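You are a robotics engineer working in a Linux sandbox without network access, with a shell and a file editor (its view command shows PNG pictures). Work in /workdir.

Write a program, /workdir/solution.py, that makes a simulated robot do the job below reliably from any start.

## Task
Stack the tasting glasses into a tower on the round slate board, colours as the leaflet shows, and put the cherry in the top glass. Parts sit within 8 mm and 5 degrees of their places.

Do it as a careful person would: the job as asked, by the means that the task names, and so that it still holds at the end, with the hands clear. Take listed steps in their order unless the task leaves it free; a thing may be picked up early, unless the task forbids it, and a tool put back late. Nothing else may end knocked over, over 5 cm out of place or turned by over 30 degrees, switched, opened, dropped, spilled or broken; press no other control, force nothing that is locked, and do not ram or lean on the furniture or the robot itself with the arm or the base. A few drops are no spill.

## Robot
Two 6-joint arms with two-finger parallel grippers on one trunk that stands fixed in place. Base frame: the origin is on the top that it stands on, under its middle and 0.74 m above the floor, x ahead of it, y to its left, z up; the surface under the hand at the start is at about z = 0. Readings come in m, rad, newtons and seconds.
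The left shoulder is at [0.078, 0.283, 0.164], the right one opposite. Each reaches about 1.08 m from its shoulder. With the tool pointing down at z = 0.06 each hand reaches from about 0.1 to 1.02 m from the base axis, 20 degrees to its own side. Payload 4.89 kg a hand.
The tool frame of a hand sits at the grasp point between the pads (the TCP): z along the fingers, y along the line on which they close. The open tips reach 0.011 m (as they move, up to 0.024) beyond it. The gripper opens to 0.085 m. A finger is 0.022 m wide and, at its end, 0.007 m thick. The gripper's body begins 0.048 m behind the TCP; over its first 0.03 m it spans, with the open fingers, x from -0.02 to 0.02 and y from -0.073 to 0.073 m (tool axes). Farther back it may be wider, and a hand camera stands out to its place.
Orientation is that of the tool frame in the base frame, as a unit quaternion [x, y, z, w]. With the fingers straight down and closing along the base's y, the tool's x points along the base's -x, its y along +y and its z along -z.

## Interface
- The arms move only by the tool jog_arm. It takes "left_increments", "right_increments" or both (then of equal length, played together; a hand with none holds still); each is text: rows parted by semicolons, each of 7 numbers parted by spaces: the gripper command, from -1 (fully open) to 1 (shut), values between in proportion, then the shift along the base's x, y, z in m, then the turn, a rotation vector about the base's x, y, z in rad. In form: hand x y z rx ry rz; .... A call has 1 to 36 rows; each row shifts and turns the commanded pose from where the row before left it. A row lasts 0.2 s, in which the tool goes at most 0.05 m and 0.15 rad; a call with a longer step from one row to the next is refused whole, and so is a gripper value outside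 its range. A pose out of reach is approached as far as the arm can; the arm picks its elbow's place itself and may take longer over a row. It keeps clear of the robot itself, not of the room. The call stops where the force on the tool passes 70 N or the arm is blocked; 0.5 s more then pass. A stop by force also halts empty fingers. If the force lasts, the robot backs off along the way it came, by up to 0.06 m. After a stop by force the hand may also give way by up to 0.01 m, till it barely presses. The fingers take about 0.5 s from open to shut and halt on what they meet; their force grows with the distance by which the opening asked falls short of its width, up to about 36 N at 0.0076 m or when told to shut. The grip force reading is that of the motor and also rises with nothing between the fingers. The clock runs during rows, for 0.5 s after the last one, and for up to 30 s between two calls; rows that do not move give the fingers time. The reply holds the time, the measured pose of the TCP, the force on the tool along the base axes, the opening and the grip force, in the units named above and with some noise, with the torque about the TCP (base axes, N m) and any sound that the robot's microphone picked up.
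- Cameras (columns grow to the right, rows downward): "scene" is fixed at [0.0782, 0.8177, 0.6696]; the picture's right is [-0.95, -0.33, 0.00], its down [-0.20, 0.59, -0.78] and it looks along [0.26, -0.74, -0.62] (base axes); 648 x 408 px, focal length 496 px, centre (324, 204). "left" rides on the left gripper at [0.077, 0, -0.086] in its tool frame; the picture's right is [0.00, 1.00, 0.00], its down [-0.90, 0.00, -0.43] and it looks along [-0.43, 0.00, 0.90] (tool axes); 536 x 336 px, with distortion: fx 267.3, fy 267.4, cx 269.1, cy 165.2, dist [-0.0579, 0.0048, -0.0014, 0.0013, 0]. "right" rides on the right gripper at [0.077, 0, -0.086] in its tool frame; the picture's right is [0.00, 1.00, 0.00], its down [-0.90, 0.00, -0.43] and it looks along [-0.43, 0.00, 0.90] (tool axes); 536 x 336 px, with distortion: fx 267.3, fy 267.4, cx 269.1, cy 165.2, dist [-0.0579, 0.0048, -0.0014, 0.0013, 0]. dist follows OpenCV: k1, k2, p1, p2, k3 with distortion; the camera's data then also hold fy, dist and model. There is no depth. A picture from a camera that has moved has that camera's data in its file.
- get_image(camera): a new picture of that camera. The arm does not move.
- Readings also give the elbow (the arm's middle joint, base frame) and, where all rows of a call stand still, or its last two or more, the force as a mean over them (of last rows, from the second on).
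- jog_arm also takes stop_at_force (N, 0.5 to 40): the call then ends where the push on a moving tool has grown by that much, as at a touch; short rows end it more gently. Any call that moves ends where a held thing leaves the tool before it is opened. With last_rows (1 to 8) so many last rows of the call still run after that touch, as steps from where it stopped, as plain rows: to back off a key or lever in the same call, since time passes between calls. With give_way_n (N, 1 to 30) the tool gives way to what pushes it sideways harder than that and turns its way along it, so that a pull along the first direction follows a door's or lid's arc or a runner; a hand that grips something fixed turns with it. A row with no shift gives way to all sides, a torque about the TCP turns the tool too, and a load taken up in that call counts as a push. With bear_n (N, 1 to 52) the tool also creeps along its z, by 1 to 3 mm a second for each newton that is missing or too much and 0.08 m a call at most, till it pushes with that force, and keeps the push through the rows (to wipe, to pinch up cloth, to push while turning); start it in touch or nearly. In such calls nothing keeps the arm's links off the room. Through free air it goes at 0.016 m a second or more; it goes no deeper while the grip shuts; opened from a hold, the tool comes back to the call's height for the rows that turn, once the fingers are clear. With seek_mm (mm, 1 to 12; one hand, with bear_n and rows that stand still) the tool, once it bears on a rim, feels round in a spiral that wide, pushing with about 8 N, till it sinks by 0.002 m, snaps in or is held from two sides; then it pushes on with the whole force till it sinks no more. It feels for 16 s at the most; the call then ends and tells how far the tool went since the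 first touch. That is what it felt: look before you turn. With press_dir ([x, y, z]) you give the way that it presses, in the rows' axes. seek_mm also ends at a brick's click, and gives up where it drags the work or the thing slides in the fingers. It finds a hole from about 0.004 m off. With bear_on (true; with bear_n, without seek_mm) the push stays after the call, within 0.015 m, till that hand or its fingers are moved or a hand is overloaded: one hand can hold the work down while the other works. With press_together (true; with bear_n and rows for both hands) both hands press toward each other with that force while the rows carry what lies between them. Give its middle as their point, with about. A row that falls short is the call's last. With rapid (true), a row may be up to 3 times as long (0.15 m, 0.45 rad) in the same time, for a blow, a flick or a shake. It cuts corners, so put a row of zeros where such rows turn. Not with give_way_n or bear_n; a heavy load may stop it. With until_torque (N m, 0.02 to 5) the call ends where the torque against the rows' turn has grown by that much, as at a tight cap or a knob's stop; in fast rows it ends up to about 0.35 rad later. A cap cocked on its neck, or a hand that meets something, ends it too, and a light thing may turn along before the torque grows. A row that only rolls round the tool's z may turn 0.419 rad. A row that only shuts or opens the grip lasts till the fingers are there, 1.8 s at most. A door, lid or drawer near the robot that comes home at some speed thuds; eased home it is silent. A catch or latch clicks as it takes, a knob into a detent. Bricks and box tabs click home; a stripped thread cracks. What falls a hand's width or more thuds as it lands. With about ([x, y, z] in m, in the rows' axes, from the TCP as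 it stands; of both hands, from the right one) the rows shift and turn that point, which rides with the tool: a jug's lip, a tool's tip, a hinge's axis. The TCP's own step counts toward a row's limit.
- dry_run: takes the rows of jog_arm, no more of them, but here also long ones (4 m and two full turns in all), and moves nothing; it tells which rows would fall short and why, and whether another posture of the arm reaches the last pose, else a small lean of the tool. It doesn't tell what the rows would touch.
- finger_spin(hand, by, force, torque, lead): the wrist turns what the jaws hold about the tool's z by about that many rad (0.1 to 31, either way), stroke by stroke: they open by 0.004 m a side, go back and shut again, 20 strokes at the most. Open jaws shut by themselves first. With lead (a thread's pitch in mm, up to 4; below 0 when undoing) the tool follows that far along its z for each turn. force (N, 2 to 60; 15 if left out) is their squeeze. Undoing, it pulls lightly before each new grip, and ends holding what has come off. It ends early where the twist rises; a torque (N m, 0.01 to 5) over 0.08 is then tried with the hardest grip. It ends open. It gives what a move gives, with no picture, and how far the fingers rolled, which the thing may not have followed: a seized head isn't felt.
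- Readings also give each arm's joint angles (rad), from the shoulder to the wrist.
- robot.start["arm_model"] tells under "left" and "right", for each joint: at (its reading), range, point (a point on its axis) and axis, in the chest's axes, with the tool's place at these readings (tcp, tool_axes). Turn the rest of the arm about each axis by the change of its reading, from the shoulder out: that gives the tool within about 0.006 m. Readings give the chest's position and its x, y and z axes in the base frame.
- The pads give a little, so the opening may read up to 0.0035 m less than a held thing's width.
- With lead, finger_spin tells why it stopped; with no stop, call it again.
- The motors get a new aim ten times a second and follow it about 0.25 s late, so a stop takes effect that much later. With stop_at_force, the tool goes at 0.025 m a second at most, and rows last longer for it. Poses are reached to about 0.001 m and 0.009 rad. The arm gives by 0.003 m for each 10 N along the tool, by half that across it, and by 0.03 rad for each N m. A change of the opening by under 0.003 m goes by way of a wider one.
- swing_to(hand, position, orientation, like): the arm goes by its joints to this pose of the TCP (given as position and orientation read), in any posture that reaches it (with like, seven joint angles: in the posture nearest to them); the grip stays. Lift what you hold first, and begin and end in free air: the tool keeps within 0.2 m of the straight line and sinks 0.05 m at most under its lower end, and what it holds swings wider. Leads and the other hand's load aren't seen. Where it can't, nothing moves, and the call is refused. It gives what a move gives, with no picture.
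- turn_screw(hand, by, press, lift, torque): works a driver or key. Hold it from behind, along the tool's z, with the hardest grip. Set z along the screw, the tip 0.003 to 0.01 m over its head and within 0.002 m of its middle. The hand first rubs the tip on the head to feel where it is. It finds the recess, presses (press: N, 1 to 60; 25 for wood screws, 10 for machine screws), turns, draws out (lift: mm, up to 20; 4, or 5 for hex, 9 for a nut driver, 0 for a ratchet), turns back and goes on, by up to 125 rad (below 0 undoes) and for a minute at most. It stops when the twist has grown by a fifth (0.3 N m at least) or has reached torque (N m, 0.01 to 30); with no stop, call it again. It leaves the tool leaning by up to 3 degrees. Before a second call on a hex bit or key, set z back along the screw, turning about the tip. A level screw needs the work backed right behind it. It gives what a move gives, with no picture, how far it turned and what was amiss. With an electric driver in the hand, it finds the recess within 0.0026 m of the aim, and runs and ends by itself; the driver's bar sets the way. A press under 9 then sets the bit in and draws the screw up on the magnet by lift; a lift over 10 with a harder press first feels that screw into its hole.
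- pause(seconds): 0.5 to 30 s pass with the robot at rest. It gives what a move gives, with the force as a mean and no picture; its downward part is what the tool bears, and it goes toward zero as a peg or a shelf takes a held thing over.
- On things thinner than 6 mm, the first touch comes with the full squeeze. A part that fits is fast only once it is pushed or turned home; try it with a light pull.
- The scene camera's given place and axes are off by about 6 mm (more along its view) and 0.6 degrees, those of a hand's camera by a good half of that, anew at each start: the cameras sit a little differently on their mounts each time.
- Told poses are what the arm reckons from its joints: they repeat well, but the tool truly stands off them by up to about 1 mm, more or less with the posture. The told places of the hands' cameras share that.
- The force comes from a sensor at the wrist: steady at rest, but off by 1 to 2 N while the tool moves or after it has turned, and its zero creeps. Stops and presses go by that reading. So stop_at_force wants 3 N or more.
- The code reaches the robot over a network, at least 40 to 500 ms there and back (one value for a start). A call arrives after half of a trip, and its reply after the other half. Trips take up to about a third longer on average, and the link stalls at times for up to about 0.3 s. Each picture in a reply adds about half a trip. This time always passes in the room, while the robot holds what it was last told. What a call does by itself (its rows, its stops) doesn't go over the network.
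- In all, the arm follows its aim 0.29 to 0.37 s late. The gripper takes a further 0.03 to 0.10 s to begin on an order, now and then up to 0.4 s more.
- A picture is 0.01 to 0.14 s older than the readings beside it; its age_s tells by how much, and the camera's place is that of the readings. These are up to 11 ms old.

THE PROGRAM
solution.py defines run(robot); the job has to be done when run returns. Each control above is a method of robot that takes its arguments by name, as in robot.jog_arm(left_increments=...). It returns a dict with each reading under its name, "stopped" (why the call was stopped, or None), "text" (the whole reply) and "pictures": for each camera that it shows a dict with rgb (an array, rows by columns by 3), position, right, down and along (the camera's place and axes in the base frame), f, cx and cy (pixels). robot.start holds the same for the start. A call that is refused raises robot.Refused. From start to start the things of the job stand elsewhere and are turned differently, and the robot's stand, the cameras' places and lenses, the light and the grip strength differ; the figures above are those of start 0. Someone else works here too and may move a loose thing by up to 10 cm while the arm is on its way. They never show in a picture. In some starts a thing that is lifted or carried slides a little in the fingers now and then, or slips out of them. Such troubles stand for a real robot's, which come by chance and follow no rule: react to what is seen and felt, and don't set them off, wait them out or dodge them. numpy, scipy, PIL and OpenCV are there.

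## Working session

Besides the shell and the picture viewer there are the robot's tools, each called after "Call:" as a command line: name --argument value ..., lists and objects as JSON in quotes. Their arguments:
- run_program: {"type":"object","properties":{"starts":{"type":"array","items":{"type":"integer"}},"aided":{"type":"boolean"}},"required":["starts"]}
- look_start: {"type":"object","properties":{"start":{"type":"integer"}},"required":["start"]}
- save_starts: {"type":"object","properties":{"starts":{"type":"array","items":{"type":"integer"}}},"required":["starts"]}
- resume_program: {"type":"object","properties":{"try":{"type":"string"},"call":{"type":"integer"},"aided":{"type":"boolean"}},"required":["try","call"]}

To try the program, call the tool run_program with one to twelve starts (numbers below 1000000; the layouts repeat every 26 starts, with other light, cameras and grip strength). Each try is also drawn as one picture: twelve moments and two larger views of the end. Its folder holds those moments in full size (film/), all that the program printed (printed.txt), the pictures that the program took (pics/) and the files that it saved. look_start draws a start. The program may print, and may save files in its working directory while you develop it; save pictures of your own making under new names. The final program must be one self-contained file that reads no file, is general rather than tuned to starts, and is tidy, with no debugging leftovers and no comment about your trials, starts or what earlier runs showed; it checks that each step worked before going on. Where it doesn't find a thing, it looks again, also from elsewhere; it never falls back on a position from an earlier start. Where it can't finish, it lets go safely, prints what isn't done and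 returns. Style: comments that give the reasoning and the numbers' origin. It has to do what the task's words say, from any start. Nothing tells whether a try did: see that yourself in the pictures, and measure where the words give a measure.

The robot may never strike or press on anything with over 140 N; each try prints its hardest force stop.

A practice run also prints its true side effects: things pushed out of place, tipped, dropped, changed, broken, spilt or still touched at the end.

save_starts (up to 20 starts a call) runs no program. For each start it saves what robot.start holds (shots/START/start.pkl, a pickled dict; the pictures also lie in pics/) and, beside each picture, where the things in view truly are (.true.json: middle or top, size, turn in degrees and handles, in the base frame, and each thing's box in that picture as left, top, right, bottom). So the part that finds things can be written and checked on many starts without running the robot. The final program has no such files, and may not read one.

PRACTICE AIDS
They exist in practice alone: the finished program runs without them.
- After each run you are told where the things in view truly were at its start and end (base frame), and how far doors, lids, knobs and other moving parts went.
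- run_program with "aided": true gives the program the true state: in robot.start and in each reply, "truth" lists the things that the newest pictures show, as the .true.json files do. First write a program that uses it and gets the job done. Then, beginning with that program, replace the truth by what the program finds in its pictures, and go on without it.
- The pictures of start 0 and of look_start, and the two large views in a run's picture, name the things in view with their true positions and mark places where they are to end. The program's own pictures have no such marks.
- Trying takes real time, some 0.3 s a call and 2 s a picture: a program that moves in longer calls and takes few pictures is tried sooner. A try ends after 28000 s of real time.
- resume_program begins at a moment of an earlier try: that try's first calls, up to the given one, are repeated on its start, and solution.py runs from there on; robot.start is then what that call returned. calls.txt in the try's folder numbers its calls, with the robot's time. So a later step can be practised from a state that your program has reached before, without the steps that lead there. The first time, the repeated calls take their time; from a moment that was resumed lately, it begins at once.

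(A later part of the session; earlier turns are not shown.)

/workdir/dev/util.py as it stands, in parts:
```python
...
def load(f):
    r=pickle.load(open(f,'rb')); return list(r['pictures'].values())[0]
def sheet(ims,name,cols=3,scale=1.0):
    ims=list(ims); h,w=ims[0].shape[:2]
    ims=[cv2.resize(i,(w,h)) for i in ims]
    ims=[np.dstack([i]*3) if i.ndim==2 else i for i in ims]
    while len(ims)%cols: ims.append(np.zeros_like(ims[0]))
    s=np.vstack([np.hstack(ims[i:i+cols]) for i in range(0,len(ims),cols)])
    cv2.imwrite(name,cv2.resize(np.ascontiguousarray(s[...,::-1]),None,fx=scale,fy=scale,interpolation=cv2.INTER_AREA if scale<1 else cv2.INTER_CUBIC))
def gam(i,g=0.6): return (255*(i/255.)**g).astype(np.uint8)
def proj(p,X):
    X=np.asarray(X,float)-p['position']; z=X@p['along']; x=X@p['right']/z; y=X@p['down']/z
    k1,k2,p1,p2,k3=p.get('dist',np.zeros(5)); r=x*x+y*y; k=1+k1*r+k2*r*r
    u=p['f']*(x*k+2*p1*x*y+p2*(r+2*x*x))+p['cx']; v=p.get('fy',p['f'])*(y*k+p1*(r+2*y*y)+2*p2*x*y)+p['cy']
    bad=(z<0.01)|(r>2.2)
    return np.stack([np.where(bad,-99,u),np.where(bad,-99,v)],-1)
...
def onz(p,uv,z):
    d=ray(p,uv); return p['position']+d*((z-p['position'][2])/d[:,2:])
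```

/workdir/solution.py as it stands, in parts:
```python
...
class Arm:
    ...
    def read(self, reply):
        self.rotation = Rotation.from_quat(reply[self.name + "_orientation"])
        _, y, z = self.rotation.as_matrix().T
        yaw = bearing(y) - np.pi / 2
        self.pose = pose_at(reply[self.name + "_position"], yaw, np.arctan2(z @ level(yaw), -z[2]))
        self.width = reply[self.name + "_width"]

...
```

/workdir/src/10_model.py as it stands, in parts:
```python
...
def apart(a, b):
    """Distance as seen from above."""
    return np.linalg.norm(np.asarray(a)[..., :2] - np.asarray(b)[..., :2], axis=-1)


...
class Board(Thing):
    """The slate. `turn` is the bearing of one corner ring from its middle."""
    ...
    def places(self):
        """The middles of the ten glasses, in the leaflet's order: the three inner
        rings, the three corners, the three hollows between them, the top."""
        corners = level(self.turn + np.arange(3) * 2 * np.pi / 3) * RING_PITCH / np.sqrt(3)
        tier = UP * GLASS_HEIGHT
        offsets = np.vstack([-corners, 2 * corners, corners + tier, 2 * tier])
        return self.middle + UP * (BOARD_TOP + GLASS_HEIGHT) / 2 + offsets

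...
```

Call:
run_program --starts '[324,325,326,327,328,329,330,331,332,333,334,335]'

```text
start 324: the program ran to its end; ended at 627 s after 351 calls; force stops 0; side effects: none; picture: runs/037_start324/film.png
truly, at the start (base frame, m): round slate board middle [0.248, 0.103, 0.005], turned -1.0 degrees; blue tasting glass middle [0.418, 0.292, 0.03], turned -130.0 degrees; blue tasting glass middle [0.208, -0.111, 0.03], turned 22.0 degrees; blue tasting glass middle [0.435, 0.463, 0.03], turned 22.0 degrees; clear tasting glass middle [0.525, -0.101, 0.03], turned 25.0 degrees; clear tasting glass middle [0.218, 0.332, 0.03], turned 66.0 degrees; clear tasting glass middle [0.375, -0.124, 0.03], turned 126.0 degrees; green tasting glass middle [0.418, 0.19, 0.03], turned -107.0 degrees; green tasting glass middle [0.354, -0.391, 0.03], turned 104.0 degrees; red tasting glass middle [0.36, 0.621, 0.03], turned 60.0 degrees; cocktail cherry middle [0.528, -0.228, 0.01], turned -26.0 degrees; leaflet middle [0.589, 0.183, 0.133], turned -96.0 degrees; cherry dish middle [0.35, -0.28, 0.006], turned -90.0 degrees
truly, at the end (base frame, m): round slate board middle [0.248, 0.103, 0.005], turned -1.0 degrees; blue tasting glass middle [0.248, 0.068, 0.039], turned 22.0 degrees; blue tasting glass middle [0.218, 0.122, 0.039], turned 22.0 degrees; clear tasting glass middle [0.309, 0.067, 0.039], turned -35.0 degrees; clear tasting glass middle [0.251, 0.175, 0.039], turned 66.0 degrees; clear tasting glass middle [0.186, 0.068, 0.039], turned 126.0 degrees; green tasting glass middle [0.218, 0.085, 0.099], turned -145.0 degrees; green tasting glass middle [0.25, 0.139, 0.099], turned -107.0 degrees; green tasting glass middle [0.279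, 0.085, 0.099], turned 104.0 degrees; red tasting glass middle [0.247, 0.102, 0.159], turned 58.0 degrees; cocktail cherry middle [0.249, 0.106, 0.148], turned -17.0 degrees
Looking again: the red glass is not where it was
The tower stands, with the cherry in the top glass.

start 325: the program ran to its end; ended at 600 s after 315 calls; force stops 0; side effects: none; picture: runs/037_start325/film.png
truly, at the start (base frame, m): round slate board middle [0.229, -0.028, 0.005], turned -7.0 degrees; blue tasting glass middle [0.328, 0.172, 0.03], turned 4.0 degrees; blue tasting glass middle [0.436, -0.079, 0.03], turned -43.0 degrees; blue tasting glass middle [0.251, 0.26, 0.03], turned 109.0 degrees; clear tasting glass middle [0.246, -0.409, 0.03], turned 39.0 degrees; clear tasting glass middle [0.434, 0.298, 0.03], turned -137.0 degrees; clear tasting glass middle [0.44, -0.238, 0.03], turned 122.0 degrees; green tasting glass middle [0.318, -0.208, 0.03], turned -91.0 degrees; green tasting glass middle [0.166, 0.187, 0.03], turned 24.0 degrees; green tasting glass middle [0.136, -0.247, 0.03], turned -43.0 degrees; red tasting glass middle [0.334, 0.313, 0.03], turned 2.0 degrees; cocktail cherry middle [0.252, -0.24, 0.01], turned -176.0 degrees; leaflet middle [0.607, -0.011, 0.133], turned -87.0 degrees; cherry dish middle [0.35, -0.43, 0.006], turned -90.0 degrees
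truly, at the end (base frame, m): round slate board middle [0.229, -0.028, 0.005], turned -7.0 degrees; blue tasting glass middle [0.262, -0.013, 0.039], turned 4.0 degrees; blue tasting glass middle [0.226, -0.064, 0.039], turned -43.0 degrees; blue tasting glass middle [0.201, -0.006, 0.039], turned 108.0 degrees; clear tasting glass middle [0.163, -0.058, 0.039], turned -116.0 degrees; clear tasting glass middle [0.237, 0.043, 0.039], turned -104.0 degrees; clear tasting glass middle [0.287, -0.07, 0.039], turned 122.0 degrees; green tasting glass middle [0.259, -0.049, 0.099], turned -91.0 degrees; green tasting glass middle [0.233, 0.009, 0.099], turned 24.0 degrees; green tasting glass middle [0.196, -0.042, 0.099], turned -27.0 degrees; red tasting glass middle [0.228, -0.027, 0.159], turned -2.0 degrees; cocktail cherry middle [0.231, -0.028, 0.148], turned -166.0 degrees; cherry dish middle [0.35, -0.43, 0.006], turned -90.0 degrees
The tower stands, with the cherry in the top glass.

start 326: the program ran to its end; ended at 594 s after 339 calls; force stops 0; side effects: none; picture: runs/037_start326/film.png
truly, at the start (base frame, m): round slate board middle [0.287, 0.017, 0.005], turned -86.0 degrees; blue tasting glass middle [0.329, 0.391, 0.03], turned -65.0 degrees; blue tasting glass middle [0.094, -0.057, 0.03], turned -20.0 degrees; blue tasting glass middle [0.096, 0.195, 0.03], turned 31.0 degrees; clear tasting glass middle [0.417, -0.288, 0.03], turned 12.0 degrees; clear tasting glass middle [0.319, 0.2, 0.03], turned 54.0 degrees; clear tasting glass middle [0.267, -0.245, 0.03], turned 10.0 degrees; green tasting glass middle [0.187, 0.19, 0.03], turned 20.0 degrees; green tasting glass middle [0.381, -0.16, 0.03], turned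 -81.0 degrees; red tasting glass middle [0.454, 0.338, 0.03], turned -6.0 degrees; cocktail cherry middle [0.4, -0.424, 0.01], turned -50.0 degrees; leaflet middle [0.57, 0.014, 0.133], turned -96.0 degrees; cherry dish middle [0.35, -0.38, 0.006], turned -90.0 degrees
truly, at the end (base frame, m): round slate board middle [0.287, 0.017, 0.005], turned -86.0 degrees; blue tasting glass middle [0.306, -0.013, 0.039], turned -21.0 degrees; blue tasting glass middle [0.252, 0.016, 0.039], turned 32.0 degrees; clear tasting glass middle [0.359, 0.021, 0.039], turned 11.0 degrees; clear tasting glass middle [0.247, 0.076, 0.039], turned 54.0 degrees; clear tasting glass middle [0.255, -0.047, 0.039], turned 6.0 degrees; green tasting glass middle [0.271, -0.014, 0.099], turned 102.0 degrees; green tasting glass middle [0.266, 0.047, 0.099], turned 20.0 degrees; green tasting glass middle [0.323, 0.018, 0.099], turned -82.0 degrees; red tasting glass middle [0.287, 0.016, 0.159], turned -6.0 degrees; cherry dish middle [0.35, -0.38, 0.006], turned -90.0 degrees
Looking again: the blue glass stands off its place
The tower stands, with the cherry in the top glass.

start 327: the program ran to its end; ended at 632 s after 359 calls; force stops 0; side effects: none; picture: runs/037_start327/film.png
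truly, at the start (base frame, m): round slate board middle [0.174, 0.168, 0.005], turned 2.0 degrees; blue tasting glass middle [0.466, 0.503, 0.03], turned 145.0 degrees; blue tasting glass middle [0.458, -0.143, 0.03], turned 106.0 degrees; blue tasting glass middle [0.352, 0.155, 0.03], turned -44.0 degrees; clear tasting glass middle [0.172, -0.099, 0.03], turned 31.0 degrees; clear tasting glass middle [0.254, 0.408, 0.03], turned 178.0 degrees; clear tasting glass middle [0.211, -0.295, 0.03], turned 173.0 degrees; green tasting glass middle [0.284, -0.048, 0.03], turned 51.0 degrees; green tasting glass middle [0.498, 0.366, 0.03], turned -138.0 degrees; green tasting glass middle [0.367, -0.119, 0.03], turned -168.0 degrees; red tasting glass middle [0.406, 0.044, 0.03], turned 45.0 degrees; cocktail cherry middle [0.409, -0.053, 0.01], turned 4.0 degrees; leaflet middle [0.611, 0.085, 0.133], turned -91.0 degrees; cherry dish middle [0.35, -0.28, 0.006], turned -90.0 degrees
truly, at the end (base frame, m): round slate board middle [0.174, 0.168, 0.005], turned 2.0 degrees; blue tasting glass middle [0.143, 0.186, 0.039], turned 144.0 degrees; blue tasting glass middle [0.176, 0.133, 0.039], turned 90.0 degrees; blue tasting glass middle [0.205, 0.188, 0.039], turned -44.0 degrees; clear tasting glass middle [0.113, 0.13, 0.039], turned 32.0 degrees; clear tasting glass middle [0.171, 0.24, 0.039], turned 88.0 degrees; clear tasting glass middle [0.237, 0.136, 0.039], turned -67.0 degrees; green tasting glass middle [0.143, 0.15, 0.099], turned 52.0 degrees; green tasting glass middle [0.173, 0.204, 0.099], turned -143.0 degrees; green tasting glass middle [0.205, 0.151, 0.099], turned -168.0 degrees; red tasting glass middle [0.171, 0.166, 0.159], turned 41.0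 degrees; cocktail cherry middle [0.177, 0.172, 0.149], turned 42.0 degrees
Looking again: the glass is not in the left hand
The tower stands, with the cherry in the top glass.

start 328: the program ran to its end; ended at 679 s after 337 calls; force stops 0; side effects: none; picture: runs/037_start328/film.png
truly, at the start (base frame, m): round slate board middle [0.31, 0.11, 0.005], turned -90.0 degrees; blue tasting glass middle [0.231, 0.534, 0.03], turned -57.0 degrees; blue tasting glass middle [0.439, -0.062, 0.03], turned 48.0 degrees; blue tasting glass middle [0.281, 0.29, 0.03], turned 126.0 degrees; clear tasting glass middle [0.341, -0.088, 0.03], turned 3.0 degrees; green tasting glass middle [0.255, -0.081, 0.03], turned -16.0 degrees; green tasting glass middle [0.169, 0.334, 0.03], turned -133.0 degrees; green tasting glass middle [0.451, -0.172, 0.03], turned -19.0 degrees; red tasting glass middle [0.447, 0.281, 0.03], turned -18.0 degrees; leaflet middle [0.602, 0.109, 0.133], turned -88.0 degrees; cherry dish middle [0.35, -0.28, 0.006], turned -90.0 degrees
truly, at the end (base frame, m): round slate board middle [0.31, 0.11, 0.005], turned -90.0 degrees; blue tasting glass middle [0.275, 0.111, 0.039], turned -62.0 degrees; blue tasting glass middle [0.328, 0.079, 0.039], turned 33.0 degrees; blue tasting glass middle [0.329, 0.142, 0.039], turned 125.0 degrees; clear tasting glass middle [0.274, 0.048, 0.039], turned 8.0 degrees; clear tasting glass middle [0.274, 0.172, 0.039], turned -131.0 degrees; clear tasting glass middle [0.381, 0.11, 0.039], turned 3.0 degrees; green tasting glass middle [0.292, 0.08, 0.099], turned -16.0 degrees; green tasting glass middle [0.292, 0.141, 0.099], turned -162.0 degrees; green tasting glass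 middle [0.345, 0.111, 0.099], turned -11.0 degrees; red tasting glass middle [0.309, 0.111, 0.159], turned -18.0 degrees
Looking again: the glass is not in the right hand
The tower stands, with the cherry in the top glass.

start 329: the program ran to its end; ended at 646 s after 319 calls; force stops 0; side effects: none; picture: runs/037_start329/film.png
truly, at the start (base frame, m): round slate board middle [0.299, 0.109, 0.005], turned -98.0 degrees; blue tasting glass middle [0.337, 0.294, 0.03], turned 91.0 degrees; blue tasting glass middle [0.274, -0.17, 0.03], turned 153.0 degrees; blue tasting glass middle [0.24, 0.316, 0.03], turned 140.0 degrees; clear tasting glass middle [0.258, -0.071, 0.03], turned -7.0 degrees; clear tasting glass middle [0.418, 0.359, 0.03], turned -11.0 degrees; clear tasting glass middle [0.104, 0.004, 0.03], turned 131.0 degrees; green tasting glass middle [0.142, -0.225, 0.03], turned 120.0 degrees; green tasting glass middle [0.324, 0.395, 0.03], turned 91.0 degrees; red tasting glass middle [0.417, 0.52, 0.03], turned -165.0 degrees; leaflet middle [0.587, 0.136, 0.133], turned -88.0 degrees; cherry dish middle [0.35, -0.28, 0.006], turned -90.0 degrees
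truly, at the end (base frame, m): round slate board middle [0.299, 0.109, 0.005], turned -98.0 degrees; blue tasting glass middle [0.32, 0.137, 0.039], turned 91.0 degrees; blue tasting glass middle [0.312, 0.076, 0.039], turned 154.0 degrees; blue tasting glass middle [0.263, 0.112, 0.039], turned 125.0 degrees; clear tasting glass middle [0.37, 0.098, 0.039], turned -7.0 degrees; clear tasting glass middle [0.272, 0.174, 0.039], turned -11.0 degrees; clear tasting glass middle [0.254, 0.052, 0.039], turned 146.0 degrees; green tasting glass middle [0.276, 0.08, 0.099], turned 135.0 degrees; green tasting glass middle [0.285, 0.141, 0.099], turned 90.0 degrees; green tasting glass middle [0.334, 0.105, 0.099], turned -20.0 degrees; red tasting glass middle [0.298, 0.109, 0.159], turned -165.0 degrees
The tower stands, with the cherry in the top glass.

start 330: the program ran to its end; ended at 756 s after 396 calls; force stops 0; side effects: none; picture: runs/037_start330/film.png
truly, at the start (base frame, m): round slate board middle [0.346, 0.001, 0.005], turned -90.0 degrees; blue tasting glass middle [0.11, 0.294, 0.03], turned 41.0 degrees; blue tasting glass middle [0.398, -0.235, 0.03], turned 157.0 degrees; blue tasting glass middle [0.225, 0.41, 0.03], turned 35.0 degrees; clear tasting glass middle [0.36, 0.185, 0.03], turned -128.0 degrees; clear tasting glass middle [0.2, -0.253, 0.03], turned 166.0 degrees; green tasting glass middle [0.307, -0.169, 0.03], turned 16.0 degrees; green tasting glass middle [0.357, 0.278, 0.03], turned -112.0 degrees; green tasting glass middle [0.135, -0.037, 0.03], turned 51.0 degrees; red tasting glass middle [0.24, 0.207, 0.03], turned -63.0 degrees; cocktail cherry middle [0.5, -0.243, 0.01], turned 65.0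 degrees; leaflet middle [0.602, 0.087, 0.133], turned -90.0 degrees; cherry dish middle [0.35, -0.38, 0.006], turned -90.0 degrees
truly, at the end (base frame, m): round slate board middle [0.346, 0.001, 0.005], turned -90.0 degrees; blue tasting glass middle [0.312, 0.002, 0.039], turned -4.0 degrees; blue tasting glass middle [0.365, -0.031, 0.039], turned 157.0 degrees; clear tasting glass middle [0.31, -0.061, 0.039], turned -53.0 degrees; clear tasting glass middle [0.312, 0.064, 0.039], turned -128.0 degrees; clear tasting glass middle [0.418, 0.001, 0.039], turned -88.0 degrees; green tasting glass middle [0.328, -0.03, 0.099], turned 16.0 degrees; green tasting glass middle [0.383, 0.001, 0.099], turned -112.0 degrees; green tasting glass middle [0.328, 0.033, 0.099], turned 56.0 degrees; red tasting glass middle [0.346, 0.001, 0.159], turned -62.0 degrees; cocktail cherry middle [0.347, 0.007, 0.149], turned -129.0 degrees; cherry dish middle [0.35, -0.38, 0.006], turned -90.0 degrees
Looking again: the glass is not in the right hand
Looking again: the cherry is not in the right hand
The tower stands, with the cherry in the top glass.

start 331: the program ran to its end; ended at 601 s after 315 calls; force stops 0; side effects: none; picture: runs/037_start331/film.png
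truly, at the start (base frame, m): round slate board middle [0.325, -0.082, 0.005], turned -95.0 degrees; blue tasting glass middle [0.245, -0.347, 0.03], turned 112.0 degrees; blue tasting glass middle [0.442, 0.31, 0.03], turned 30.0 degrees; clear tasting glass middle [0.269, 0.168, 0.03], turned -13.0 degrees; clear tasting glass middle [0.556, -0.411, 0.03], turned 120.0 degrees; green tasting glass middle [0.18, 0.268, 0.03], turned 125.0 degrees; green tasting glass middle [0.385, -0.276, 0.03], turned -93.0 degrees; red tasting glass middle [0.095, 0.052, 0.03], turned 176.0 degrees; cocktail cherry middle [0.18, -0.338, 0.01], turned -64.0 degrees; leaflet middle [0.573, -0.028, 0.133], turned -92.0 degrees; cherry dish middle [0.35, -0.43, 0.006], turned -90.0 degrees
truly, at the end (base frame, m): round slate board middle [0.325, -0.082, 0.005], turned -95.0 degrees; blue tasting glass middle [0.29, -0.079, 0.039], turned -18.0 degrees; blue tasting glass middle [0.34, -0.114, 0.039], turned -143.0 degrees; blue tasting glass middle [0.347, -0.053, 0.039], turned 30.0 degrees; clear tasting glass middle [0.284, -0.14, 0.039], turned -154.0 degrees; clear tasting glass middle [0.295, -0.016, 0.039], turned -13.0 degrees; clear tasting glass middle [0.397, -0.089, 0.039], turned 119.0 degrees; green tasting glass middle [0.305, -0.111, 0.099], turned 171.0 degrees; green tasting glass middle [0.311, -0.048, 0.099], turned 95.0 degrees; green tasting glass middle [0.361, -0.084, 0.099], turned -92.0 degrees; red tasting glass middle [0.325, -0.082, 0.159], turned 177.0 degrees; cocktail cherry middle [0.323, -0.081, 0.149], turned -65.0 degrees; cherry dish middle [0.35, -0.43, 0.006], turned -90.0 degrees
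The tower stands, with the cherry in the top glass.

start 332: the program ran to its end; ended at 652 s after 314 calls; force stops 0; side effects: none; picture: runs/037_start332/film.png
truly, at the start (base frame, m): round slate board middle [0.31, 0.06, 0.005], turned -90.0 degrees; blue tasting glass middle [0.451, 0.306, 0.03], turned 113.0 degrees; blue tasting glass middle [0.275, -0.187, 0.03], turned 174.0 degrees; blue tasting glass middle [0.232, 0.259, 0.03], turned 111.0 degrees; clear tasting glass middle [0.182, -0.119, 0.03], turned 149.0 degrees; clear tasting glass middle [0.317, 0.334, 0.03], turned -114.0 degrees; clear tasting glass middle [0.193, -0.236, 0.03], turned 163.0 degrees; green tasting glass middle [0.371, -0.229, 0.03], turned 140.0 degrees; green tasting glass middle [0.217, 0.409, 0.03], turned 69.0 degrees; green tasting glass middle [0.356, -0.148, 0.03], turned -4.0 degrees; red tasting glass middle [0.44, 0.225, 0.03], turned -82.0 degrees; cocktail cherry middle [0.219, -0.302, 0.01], turned 152.0 degrees; leaflet middle [0.603, 0.068, 0.133], turned -90.0 degrees; cherry dish middle [0.35, -0.33, 0.006], turned -90.0 degrees
truly, at the end (base frame, m): round slate board middle [0.31, 0.06, 0.005], turned -90.0 degrees; blue tasting glass middle [0.328, 0.029, 0.039], turned 144.0 degrees; blue tasting glass middle [0.275, 0.06, 0.039], turned 112.0 degrees; clear tasting glass middle [0.274, -0.002, 0.039], turned 149.0 degrees; clear tasting glass middle [0.274, 0.122, 0.039], turned -114.0 degrees; clear tasting glass middle [0.382, 0.06, 0.039], turned -107.0 degrees; green tasting glass middle [0.292, 0.031, 0.099], turned 140.0 degrees; green tasting glass middle [0.293, 0.091, 0.099], turned 39.0 degrees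; green tasting glass middle [0.346, 0.06, 0.099], turned -3.0 degrees; red tasting glass middle [0.309, 0.061, 0.159], turned -82.0 degrees; cocktail cherry middle [0.313, 0.064, 0.148], turned 150.0 degrees
The tower stands, with the cherry in the top glass.

start 333: the program ran to its end; ended at 754 s after 344 calls; force stops 0; side effects: none; picture: runs/037_start333/film.png
truly, at the start (base frame, m): round slate board middle [0.195, 0.107, 0.005], turned 180.0 degrees; blue tasting glass middle [0.369, 0.261, 0.03], turned -170.0 degrees; blue tasting glass middle [0.215, -0.071, 0.03], turned -176.0 degrees; clear tasting glass middle [0.203, -0.247, 0.03], turned -121.0 degrees; clear tasting glass middle [0.355, -0.169, 0.03], turned -102.0 degrees; green tasting glass middle [0.459, -0.077, 0.03], turned 57.0 degrees; green tasting glass middle [0.35, 0.362, 0.03], turned -28.0 degrees; green tasting glass middle [0.36, 0.09, 0.03], turned 104.0 degrees; cocktail cherry middle [0.256, -0.163, 0.01], turned 114.0 degrees; leaflet middle [0.594, 0.213, 0.133], turned -88.0 degrees; cherry dish middle [0.35, -0.28, 0.006], turned -90.0 degrees
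truly, at the end (base frame, m): round slate board middle [0.195, 0.107, 0.005], turned 180.0 degrees; blue tasting glass middle [0.226, 0.089, 0.039], turned -170.0 degrees; blue tasting glass middle [0.164, 0.089, 0.039], turned -175.0 degrees; blue tasting glass middle [0.2, 0.142, 0.039], turned -131.0 degrees; clear tasting glass middle [0.195, 0.035, 0.039], turned -122.0 degrees; clear tasting glass middle [0.136, 0.146, 0.039], turned -63.0 degrees; clear tasting glass middle [0.257, 0.142, 0.039], turned -103.0 degrees; green tasting glass middle [0.195, 0.073, 0.099], turned 57.0 degrees; green tasting glass middle [0.166, 0.126, 0.099], turned -28.0 degrees; green tasting glass middle [0.227, 0.125, 0.099], turned 104.0 degrees; red tasting glass middle [0.193, 0.105, 0.159], turned -5.0 degrees; cocktail cherry middle [0.199, 0.11, 0.149], turned 107.0 degrees
The tower stands, with the cherry in the top glass.

start 334: the program ran to its end; ended at 786 s after 372 calls; force stops 0; side effects: none; picture: runs/037_start334/film.png
truly, at the start (base frame, m): round slate board middle [0.31, 0.11, 0.005], turned -90.0 degrees; blue tasting glass middle [0.125, 0.014, 0.03], turned 59.0 degrees; blue tasting glass middle [0.271, -0.141, 0.03], turned 28.0 degrees; blue tasting glass middle [0.39, 0.341, 0.03], turned 69.0 degrees; clear tasting glass middle [0.546, -0.166, 0.03], turned -142.0 degrees; clear tasting glass middle [0.206, 0.309, 0.03], turned 55.0 degrees; clear tasting glass middle [0.144, -0.313, 0.03], turned -42.0 degrees; green tasting glass middle [0.238, -0.049, 0.03], turned 81.0 degrees; green tasting glass middle [0.195, 0.41, 0.03], turned 5.0 degrees; green tasting glass middle [0.183, -0.156, 0.03], turned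 -168.0 degrees; red tasting glass middle [0.464, 0.431, 0.03], turned -178.0 degrees; cocktail cherry middle [0.385, -0.142, 0.01], turned -114.0 degrees; leaflet middle [0.609, 0.198, 0.133], turned -91.0 degrees; cherry dish middle [0.35, -0.28, 0.006], turned -90.0 degrees
truly, at the end (base frame, m): round slate board middle [0.31, 0.11, 0.005], turned -90.0 degrees; blue tasting glass middle [0.273, 0.111, 0.039], turned 59.0 degrees; blue tasting glass middle [0.328, 0.08, 0.039], turned 13.0 degrees; blue tasting glass middle [0.328, 0.141, 0.039], turned 69.0 degrees; clear tasting glass middle [0.382, 0.11, 0.039], turned -126.0 degrees; clear tasting glass middle [0.274, 0.171, 0.039], turned 55.0 degrees; clear tasting glass middle [0.274, 0.047, 0.039], turned -41.0 degrees; green tasting glass middle [0.293, 0.079, 0.099], turned 81.0 degrees; green tasting glass middle [0.292, 0.14, 0.099], turned -41.0 degrees; green tasting glass middle [0.347, 0.11, 0.099], turned -168.0 degrees; red tasting glass middle [0.31, 0.114, 0.159], turned -179.0 degrees; cocktail cherry middle [0.309, 0.113, 0.148], turned -114.0 degrees
Looking again: the left arm was stopped: stopped in row 17 (left hand): the force on the tool changed by as much as was asked; the commanded pose now lies on the row's line, as far along as the tool got
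The tower stands, with the cherry in the top glass.

start 335: the program ran to its end; ended at 587 s after 314 calls; force stops 0; side effects: none; picture: runs/037_start335/film.png
truly, at the start (base frame, m): round slate board middle [0.244, 0.024, 0.005], turned -5.0 degrees; blue tasting glass middle [0.266, 0.296, 0.03], turned -96.0 degrees; blue tasting glass middle [0.355, -0.206, 0.03], turned -55.0 degrees; blue tasting glass middle [0.068, 0.163, 0.03], turned 18.0 degrees; clear tasting glass middle [0.254, -0.241, 0.03], turned 164.0 degrees; clear tasting glass middle [0.383, 0.27, 0.03], turned 11.0 degrees; clear tasting glass middle [0.05, -0.166, 0.03], turned -176.0 degrees; green tasting glass middle [0.145, -0.205, 0.03], turned -86.0 degrees; green tasting glass middle [0.306, 0.447, 0.03], turned -61.0 degrees; green tasting glass middle [0.426, -0.086, 0.03], turned -154.0 degrees; red tasting glass middle [0.507, 0.355, 0.03], turned 134.0 degrees; cocktail cherry middle [0.211, -0.156, 0.01], turned 116.0 degrees; leaflet middle [0.588, -0.003, 0.133], turned -90.0 degrees; cherry dish middle [0.35, -0.38, 0.006], turned -90.0 degrees
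truly, at the end (base frame, m): round slate board middle [0.244, 0.024, 0.005], turned -5.0 degrees; blue tasting glass middle [0.243, -0.009, 0.039], turned -56.0 degrees; blue tasting glass middle [0.214, 0.045, 0.039], turned 18.0 degrees; clear tasting glass middle [0.303, -0.016, 0.039], turned 164.0 degrees; clear tasting glass middle [0.25, 0.096, 0.039], turned 11.0 degrees; clear tasting glass middle [0.178, -0.007, 0.039], turned -177.0 degrees; green tasting glass middle [0.211, 0.009, 0.099], turned -87.0 degrees; green tasting glass middle [0.247, 0.06, 0.099], turned -61.0 degrees; green tasting glass middle [0.273, 0.004, 0.099], turned -154.0 degrees; red tasting glass middle [0.244, 0.024, 0.159], turned 134.0 degrees; cocktail cherry middle [0.243, 0.024, 0.148], turned 127.0 degrees; cherry dish middle [0.35, -0.38, 0.006], turned -90.0 degrees
The tower stands, with the cherry in the top glass.
```

```bash
cd /workdir; cp solution.py dev/solution_037.py; python3 - <<'E'
exec(open('dev/util.py').read())
exec(open('src/10_model.py').read())
D={324:((.248,.103,-1),"248 68 218 122 309 67 251 175 186 68|218 85 250 139 279 85|247 102|249 106"),
325:((.229,-.028,-7),"262 -13 226 -64 201 -6 163 -58 237 43 287 -70|259 -49 233 9 196 -42|228 -27|231 -28"),
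326:((.287,.017,-86),"306 -13 252 16 359 21 247 76 255 -47|271 -14 266 47 323 18|287 16|"),
327:((.174,.168,2),"143 186 176 133 205 188 113 130 171 240 237 136|143 150 173 204 205 151|171 166|177 172"),
328:((.31,.11,-90),"275 111 328 79 329 142 274 48 274 172 381 110|292 80 292 141 345 111|309 111|"),
329:((.299,.109,-98),"320 137 312 76 263 112 370 98 272 174 254 52|276 80 285 141 334 105|298 109|"),
330:((.346,.001,-90),"312 2 365 -31 310 -61 312 64 418 1|328 -30 383 1 328 33|346 1|347 7"),
331:((.325,-.082,-95),"290 -79 340 -114 347 -53 284 -140 295 -16 397 -89|305 -111 311 -48 361 -84|325 -82|323 -81"),
332:((.31,.06,-90),"328 29 275 60 274 -2 274 122 382 60|292 31 293 91 346 60|309 61|313 64"),
333:((.195,.107,180),"226 89 164 89 200 142 195 35 136 146 257 142|195 73 166 126 227 125|193 105|199 110"),
334:((.31,.11,-90),"273 111 328 80 328 141 382 110 274 171 274 47|293 79 292 140 347 110|310 114|309 113"),
335:((.244,.024,-5),"243 -9 214 45 303 -16 250 96 178 -7|211 9 247 60 273 4|244 24|243 24")}
for s,(b,t) in D.items():
    P=Board(b[0],b[1],np.radians(b[2]+90)).places()*1000; out=[]
    for part,idx in zip(t.split('|'),(slice(0,6),slice(6,9),slice(9,10),slice(9,10))):
        X=np.array(part.split(),float).reshape(-1,2); out.append(round(float(max([apart(P[idx],x).min() for x in X] or [-1])),1))
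    print(s,out)
ims=[]
for s in (324,326,328,329,330,332,335):
    fs=sorted(glob.glob(f'runs/037_start{s}/pics/*.png'))
    for f in fs[-5:]: ims.append(gam(cv2.imread(f)[...,::-1],.8)[35:225,150:390])
sheet(ims,'dev/o.png',5,1)
E
awk '{if($3=="get_image")n++; print $0, n}' runs/037_start334/calls.txt >/dev/null; python3 - <<'E'
import json,glob,numpy as np
for d in ('037_start334','030_start319'):
  prev=None
  L=[(f.split('/')[-1][:-5],json.load(open(f))) for f in sorted(glob.glob(f'/workdir/runs/{d}/pics/*.json'))]
  print(d,' '.join(f"{n[:5]}:{j['position'][2]:.2f}" for n,j in L[26:]))
E
```

```text
324 [1.8, 1.5, 1.4, 3.2]
325 [2.0, 1.5, 1.4, 2.0]
326 [1.7, 1.5, 1.0, -1.0]
327 [1.6, 1.2, 3.6, 5.0]
328 [1.5, 1.3, 1.4, -1.0]
329 [2.1, 1.3, 1.0, -1.0]
330 [2.1, 1.2, 0.0, 6.1]
331 [1.5, 1.9, 0.0, 2.2]
332 [0.8, 2.0, 1.4, 5.0]
333 [5.1, 2.3, 2.8, 5.0]
334 [1.6, 1.2, 4.0, 3.2]
335 [3.4, 0.6, 0.0, 1.0]
037_start334 106_l:0.22 108_l:0.13 115_l:0.22 123_l:0.22 129_l:0.19 131_l:0.11 138_l:0.19 146_l:0.20 154_r:0.22 156_r:0.13 163_r:0.22 171_r:0.22 180_l:0.19 192_r:0.39 195_r:0.39 198_r:0.39 207_l:0.22 209_l:0.13 216_l:0.22 224_l:0.22 235_r:0.22 237_r:0.14 243_r:0.22 251_r:0.22 258_r:0.22 260_r:0.13 267_r:0.22 274_r:0.22 279_r:0.22 281_r:0.13 287_r:0.24 294_r:0.28 299_r:0.22 301_r:0.14 308_r:0.24 314_r:0.28 322_l:0.14 324_l:0.07 330_l:0.18 339_l:0.33 344_l:0.22 346_l:0.13 353_l:0.30 359_l:0.34 366_r:0.22 368_r:0.11 381_r:0.37 388_l:0.32 390_l:0.26 399_l:0.34 402_l:0.37 405_l:0.38 408_l:0.36 411_l:0.36 415_l:0.38
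030_start319 100_l:0.23 103_l:0.15 110_l:0.23 117_l:0.24 123_l:0.23 125_l:0.15 132_l:0.23 139_l:0.23 147_r:0.23 149_r:0.15 156_r:0.23 163_r:0.23 168_r:0.20 176_r:0.38 180_r:0.36 183_r:0.36 186_r:0.38 189_r:0.36 192_r:0.36 196_r:0.36 205_l:0.22 207_l:0.13 213_l:0.22 221_l:0.22 226_l:0.22 228_l:0.13 235_l:0.22 242_l:0.22 249_r:0.22 252_r:0.13 258_r:0.22 265_r:0.22 270_r:0.24 272_r:0.17 279_r:0.28 285_r:0.31 290_r:0.22 293_r:0.13 299_r:0.24 306_r:0.28 313_l:0.22 315_l:0.13 321_l:0.24 328_l:0.28 333_l:0.22 335_l:0.13 342_l:0.30 348_l:0.34 355_r:0.22 358_r:0.11 370_r:0.37 373_r:0.38 376_r:0.38 380_r:0.36 383_r:0.36
```

View /workdir/dev/o.png

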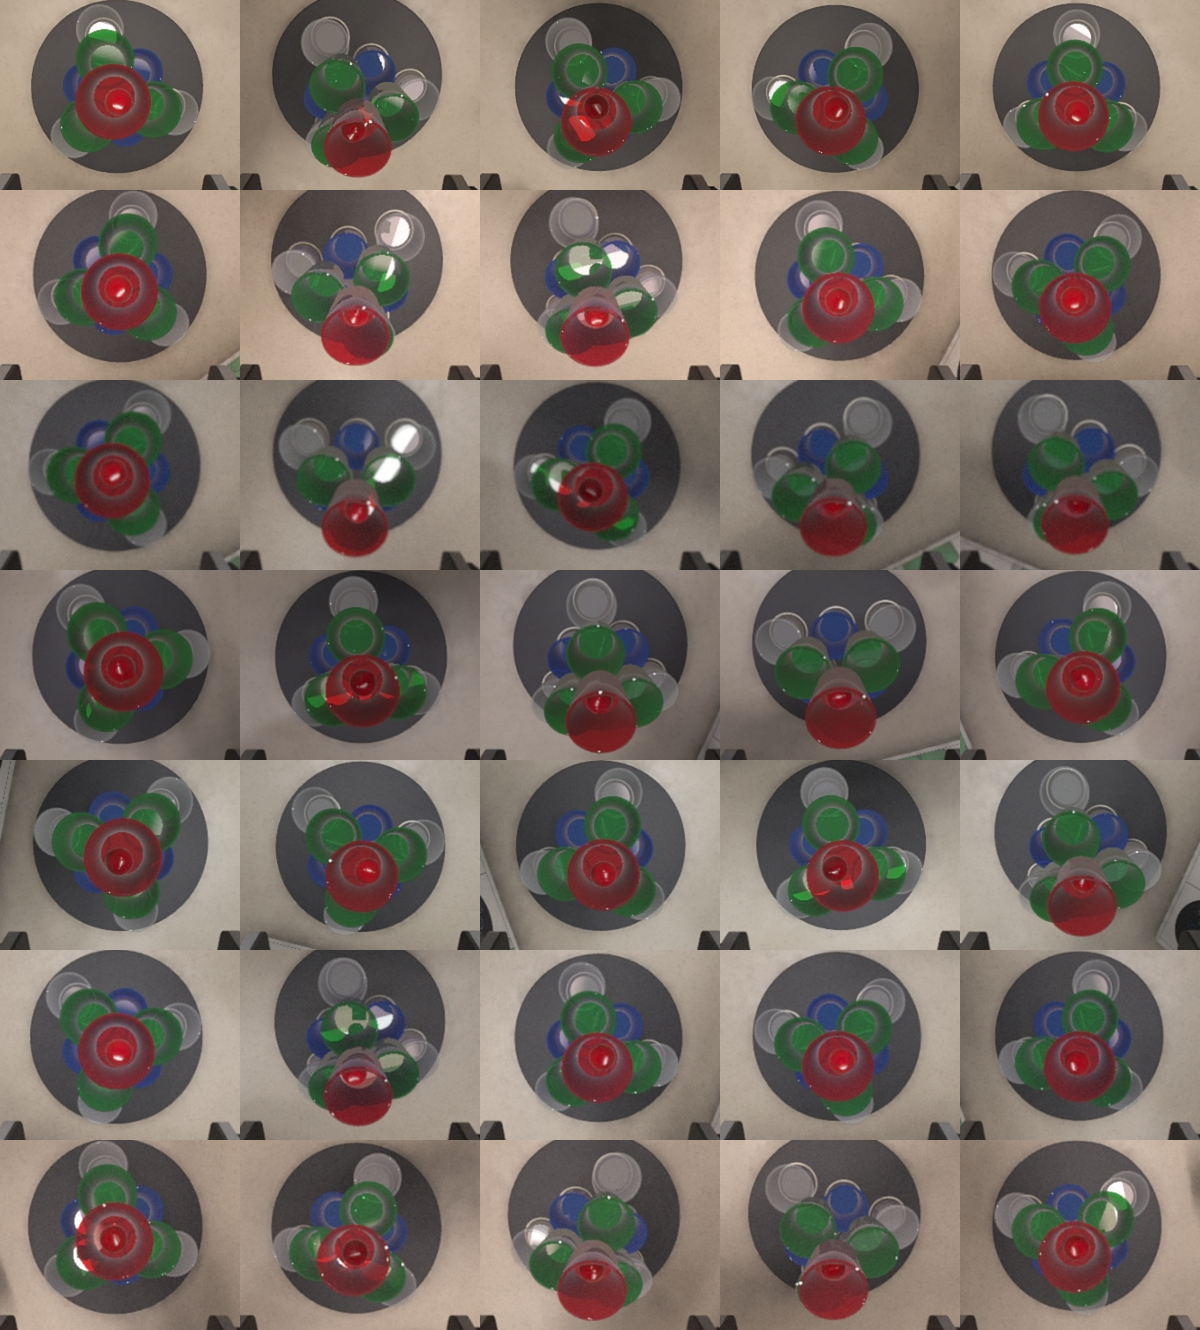

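```bash
cd /workdir && python3 - <<'E'
exec(open('dev/util.py').read())
import json
ims=[]
for d,ns,X in (('037_start334',['180_left','195_right','207_left'],[.206,.309,.03]),('030_start319',['168_right','176_right','180_right'],[.281,-.483,.03])):
    for n in ns:
        im=np.ascontiguousarray(gam(cv2.imread(f'runs/{d}/pics/{n}.png')[...,::-1],.8)); p={k:np.array(v) if isinstance(v,list) else v for k,v in json.load(open(f'runs/{d}/pics/{n}.json')).items()}
        print(n,p['position'])
        u=proj(p,X); cv2.drawMarker(im,(int(u[0]),int(u[1])),(255,255,0),cv2.MARKER_CROSS,12,1); ims.append(im)
sheet(ims,'dev/o.png',3,.85)
E
```

```text
180_left [ 0.1912 -0.2295  0.1936]
195_right [ 0.1983 -0.3826  0.3912]
207_left [ 0.1511 -0.1994  0.2158]
168_right [ 0.2316 -0.1313  0.1958]
176_right [ 0.2871 -0.0467  0.3775]
180_right [0.2214 0.0581 0.3635]
```

View /workdir/dev/o.png

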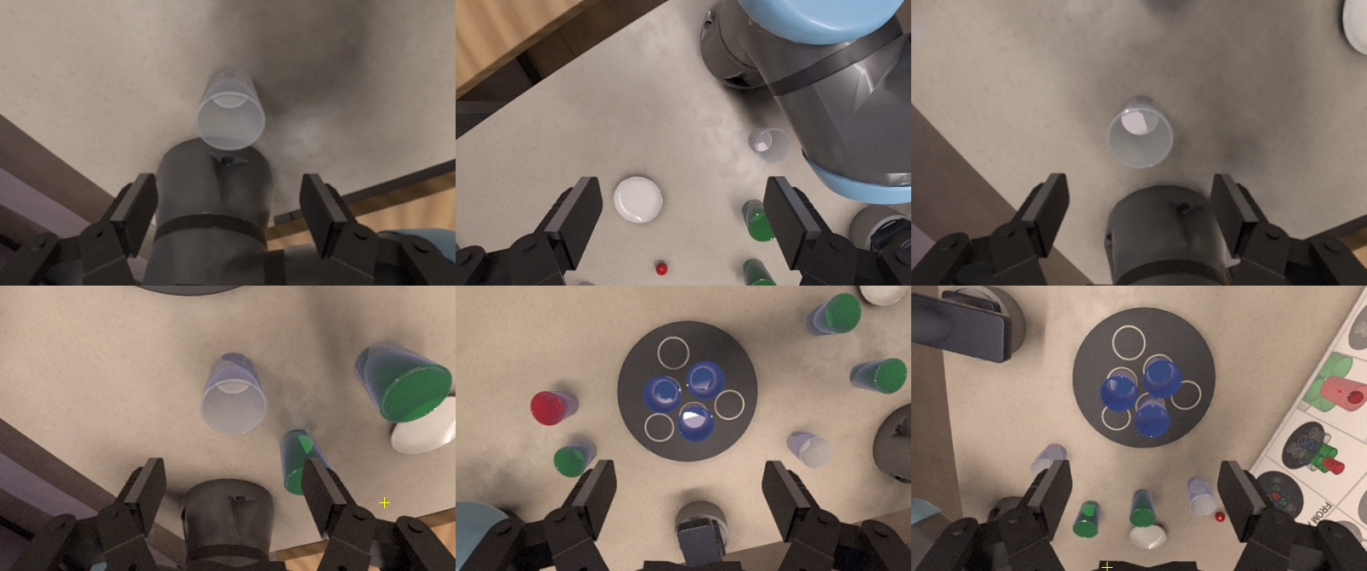

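```bash
cd /workdir && python3 - <<'E'
exec(open('dev/util.py').read())
import json
def P(d,n): return {k:np.array(v) if isinstance(v,list) else v for k,v in json.load(open(f'runs/{d}/pics/{n}.json')).items()}
for d,n,uv in (('037_start334','180_left',(231,121)),('037_start334','195_right',(770-456,143)),('037_start334','207_left',(1141-911,138)),
  ('030_start319','168_right',(233,406-286)),('030_start319','176_right',(815-456,452-286))):
    print(d,n,onz(P(d,n),[np.array(uv)/.85],.06).round(3))
E
grep -nE "open\(|pickle|truth|print\(|TODO|start [0-9]|run [0-9]" solution.py; cmp solution.py runs/037_start335/solution.py && echo same
```

```text
037_start334 180_left [[ 0.146 -0.312  0.06 ]]
037_start334 195_right [[ 0.114 -0.273  0.06 ]]
037_start334 207_left [[ 0.116 -0.264  0.06 ]]
030_start319 168_right [[ 0.187 -0.215  0.06 ]]
030_start319 176_right [[ 0.122 -0.207  0.06 ]]
1955:                print(f"Looking again: {trouble}")
1976:                print(f"The hands are not yet drawn back: {trouble}")
1983:        print("The tower stands, with the cherry in the top glass.")
1985:        print(f"Not done: {reason}. {len(job.built)} of 10 glasses are in place, and the cherry is "
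same
```

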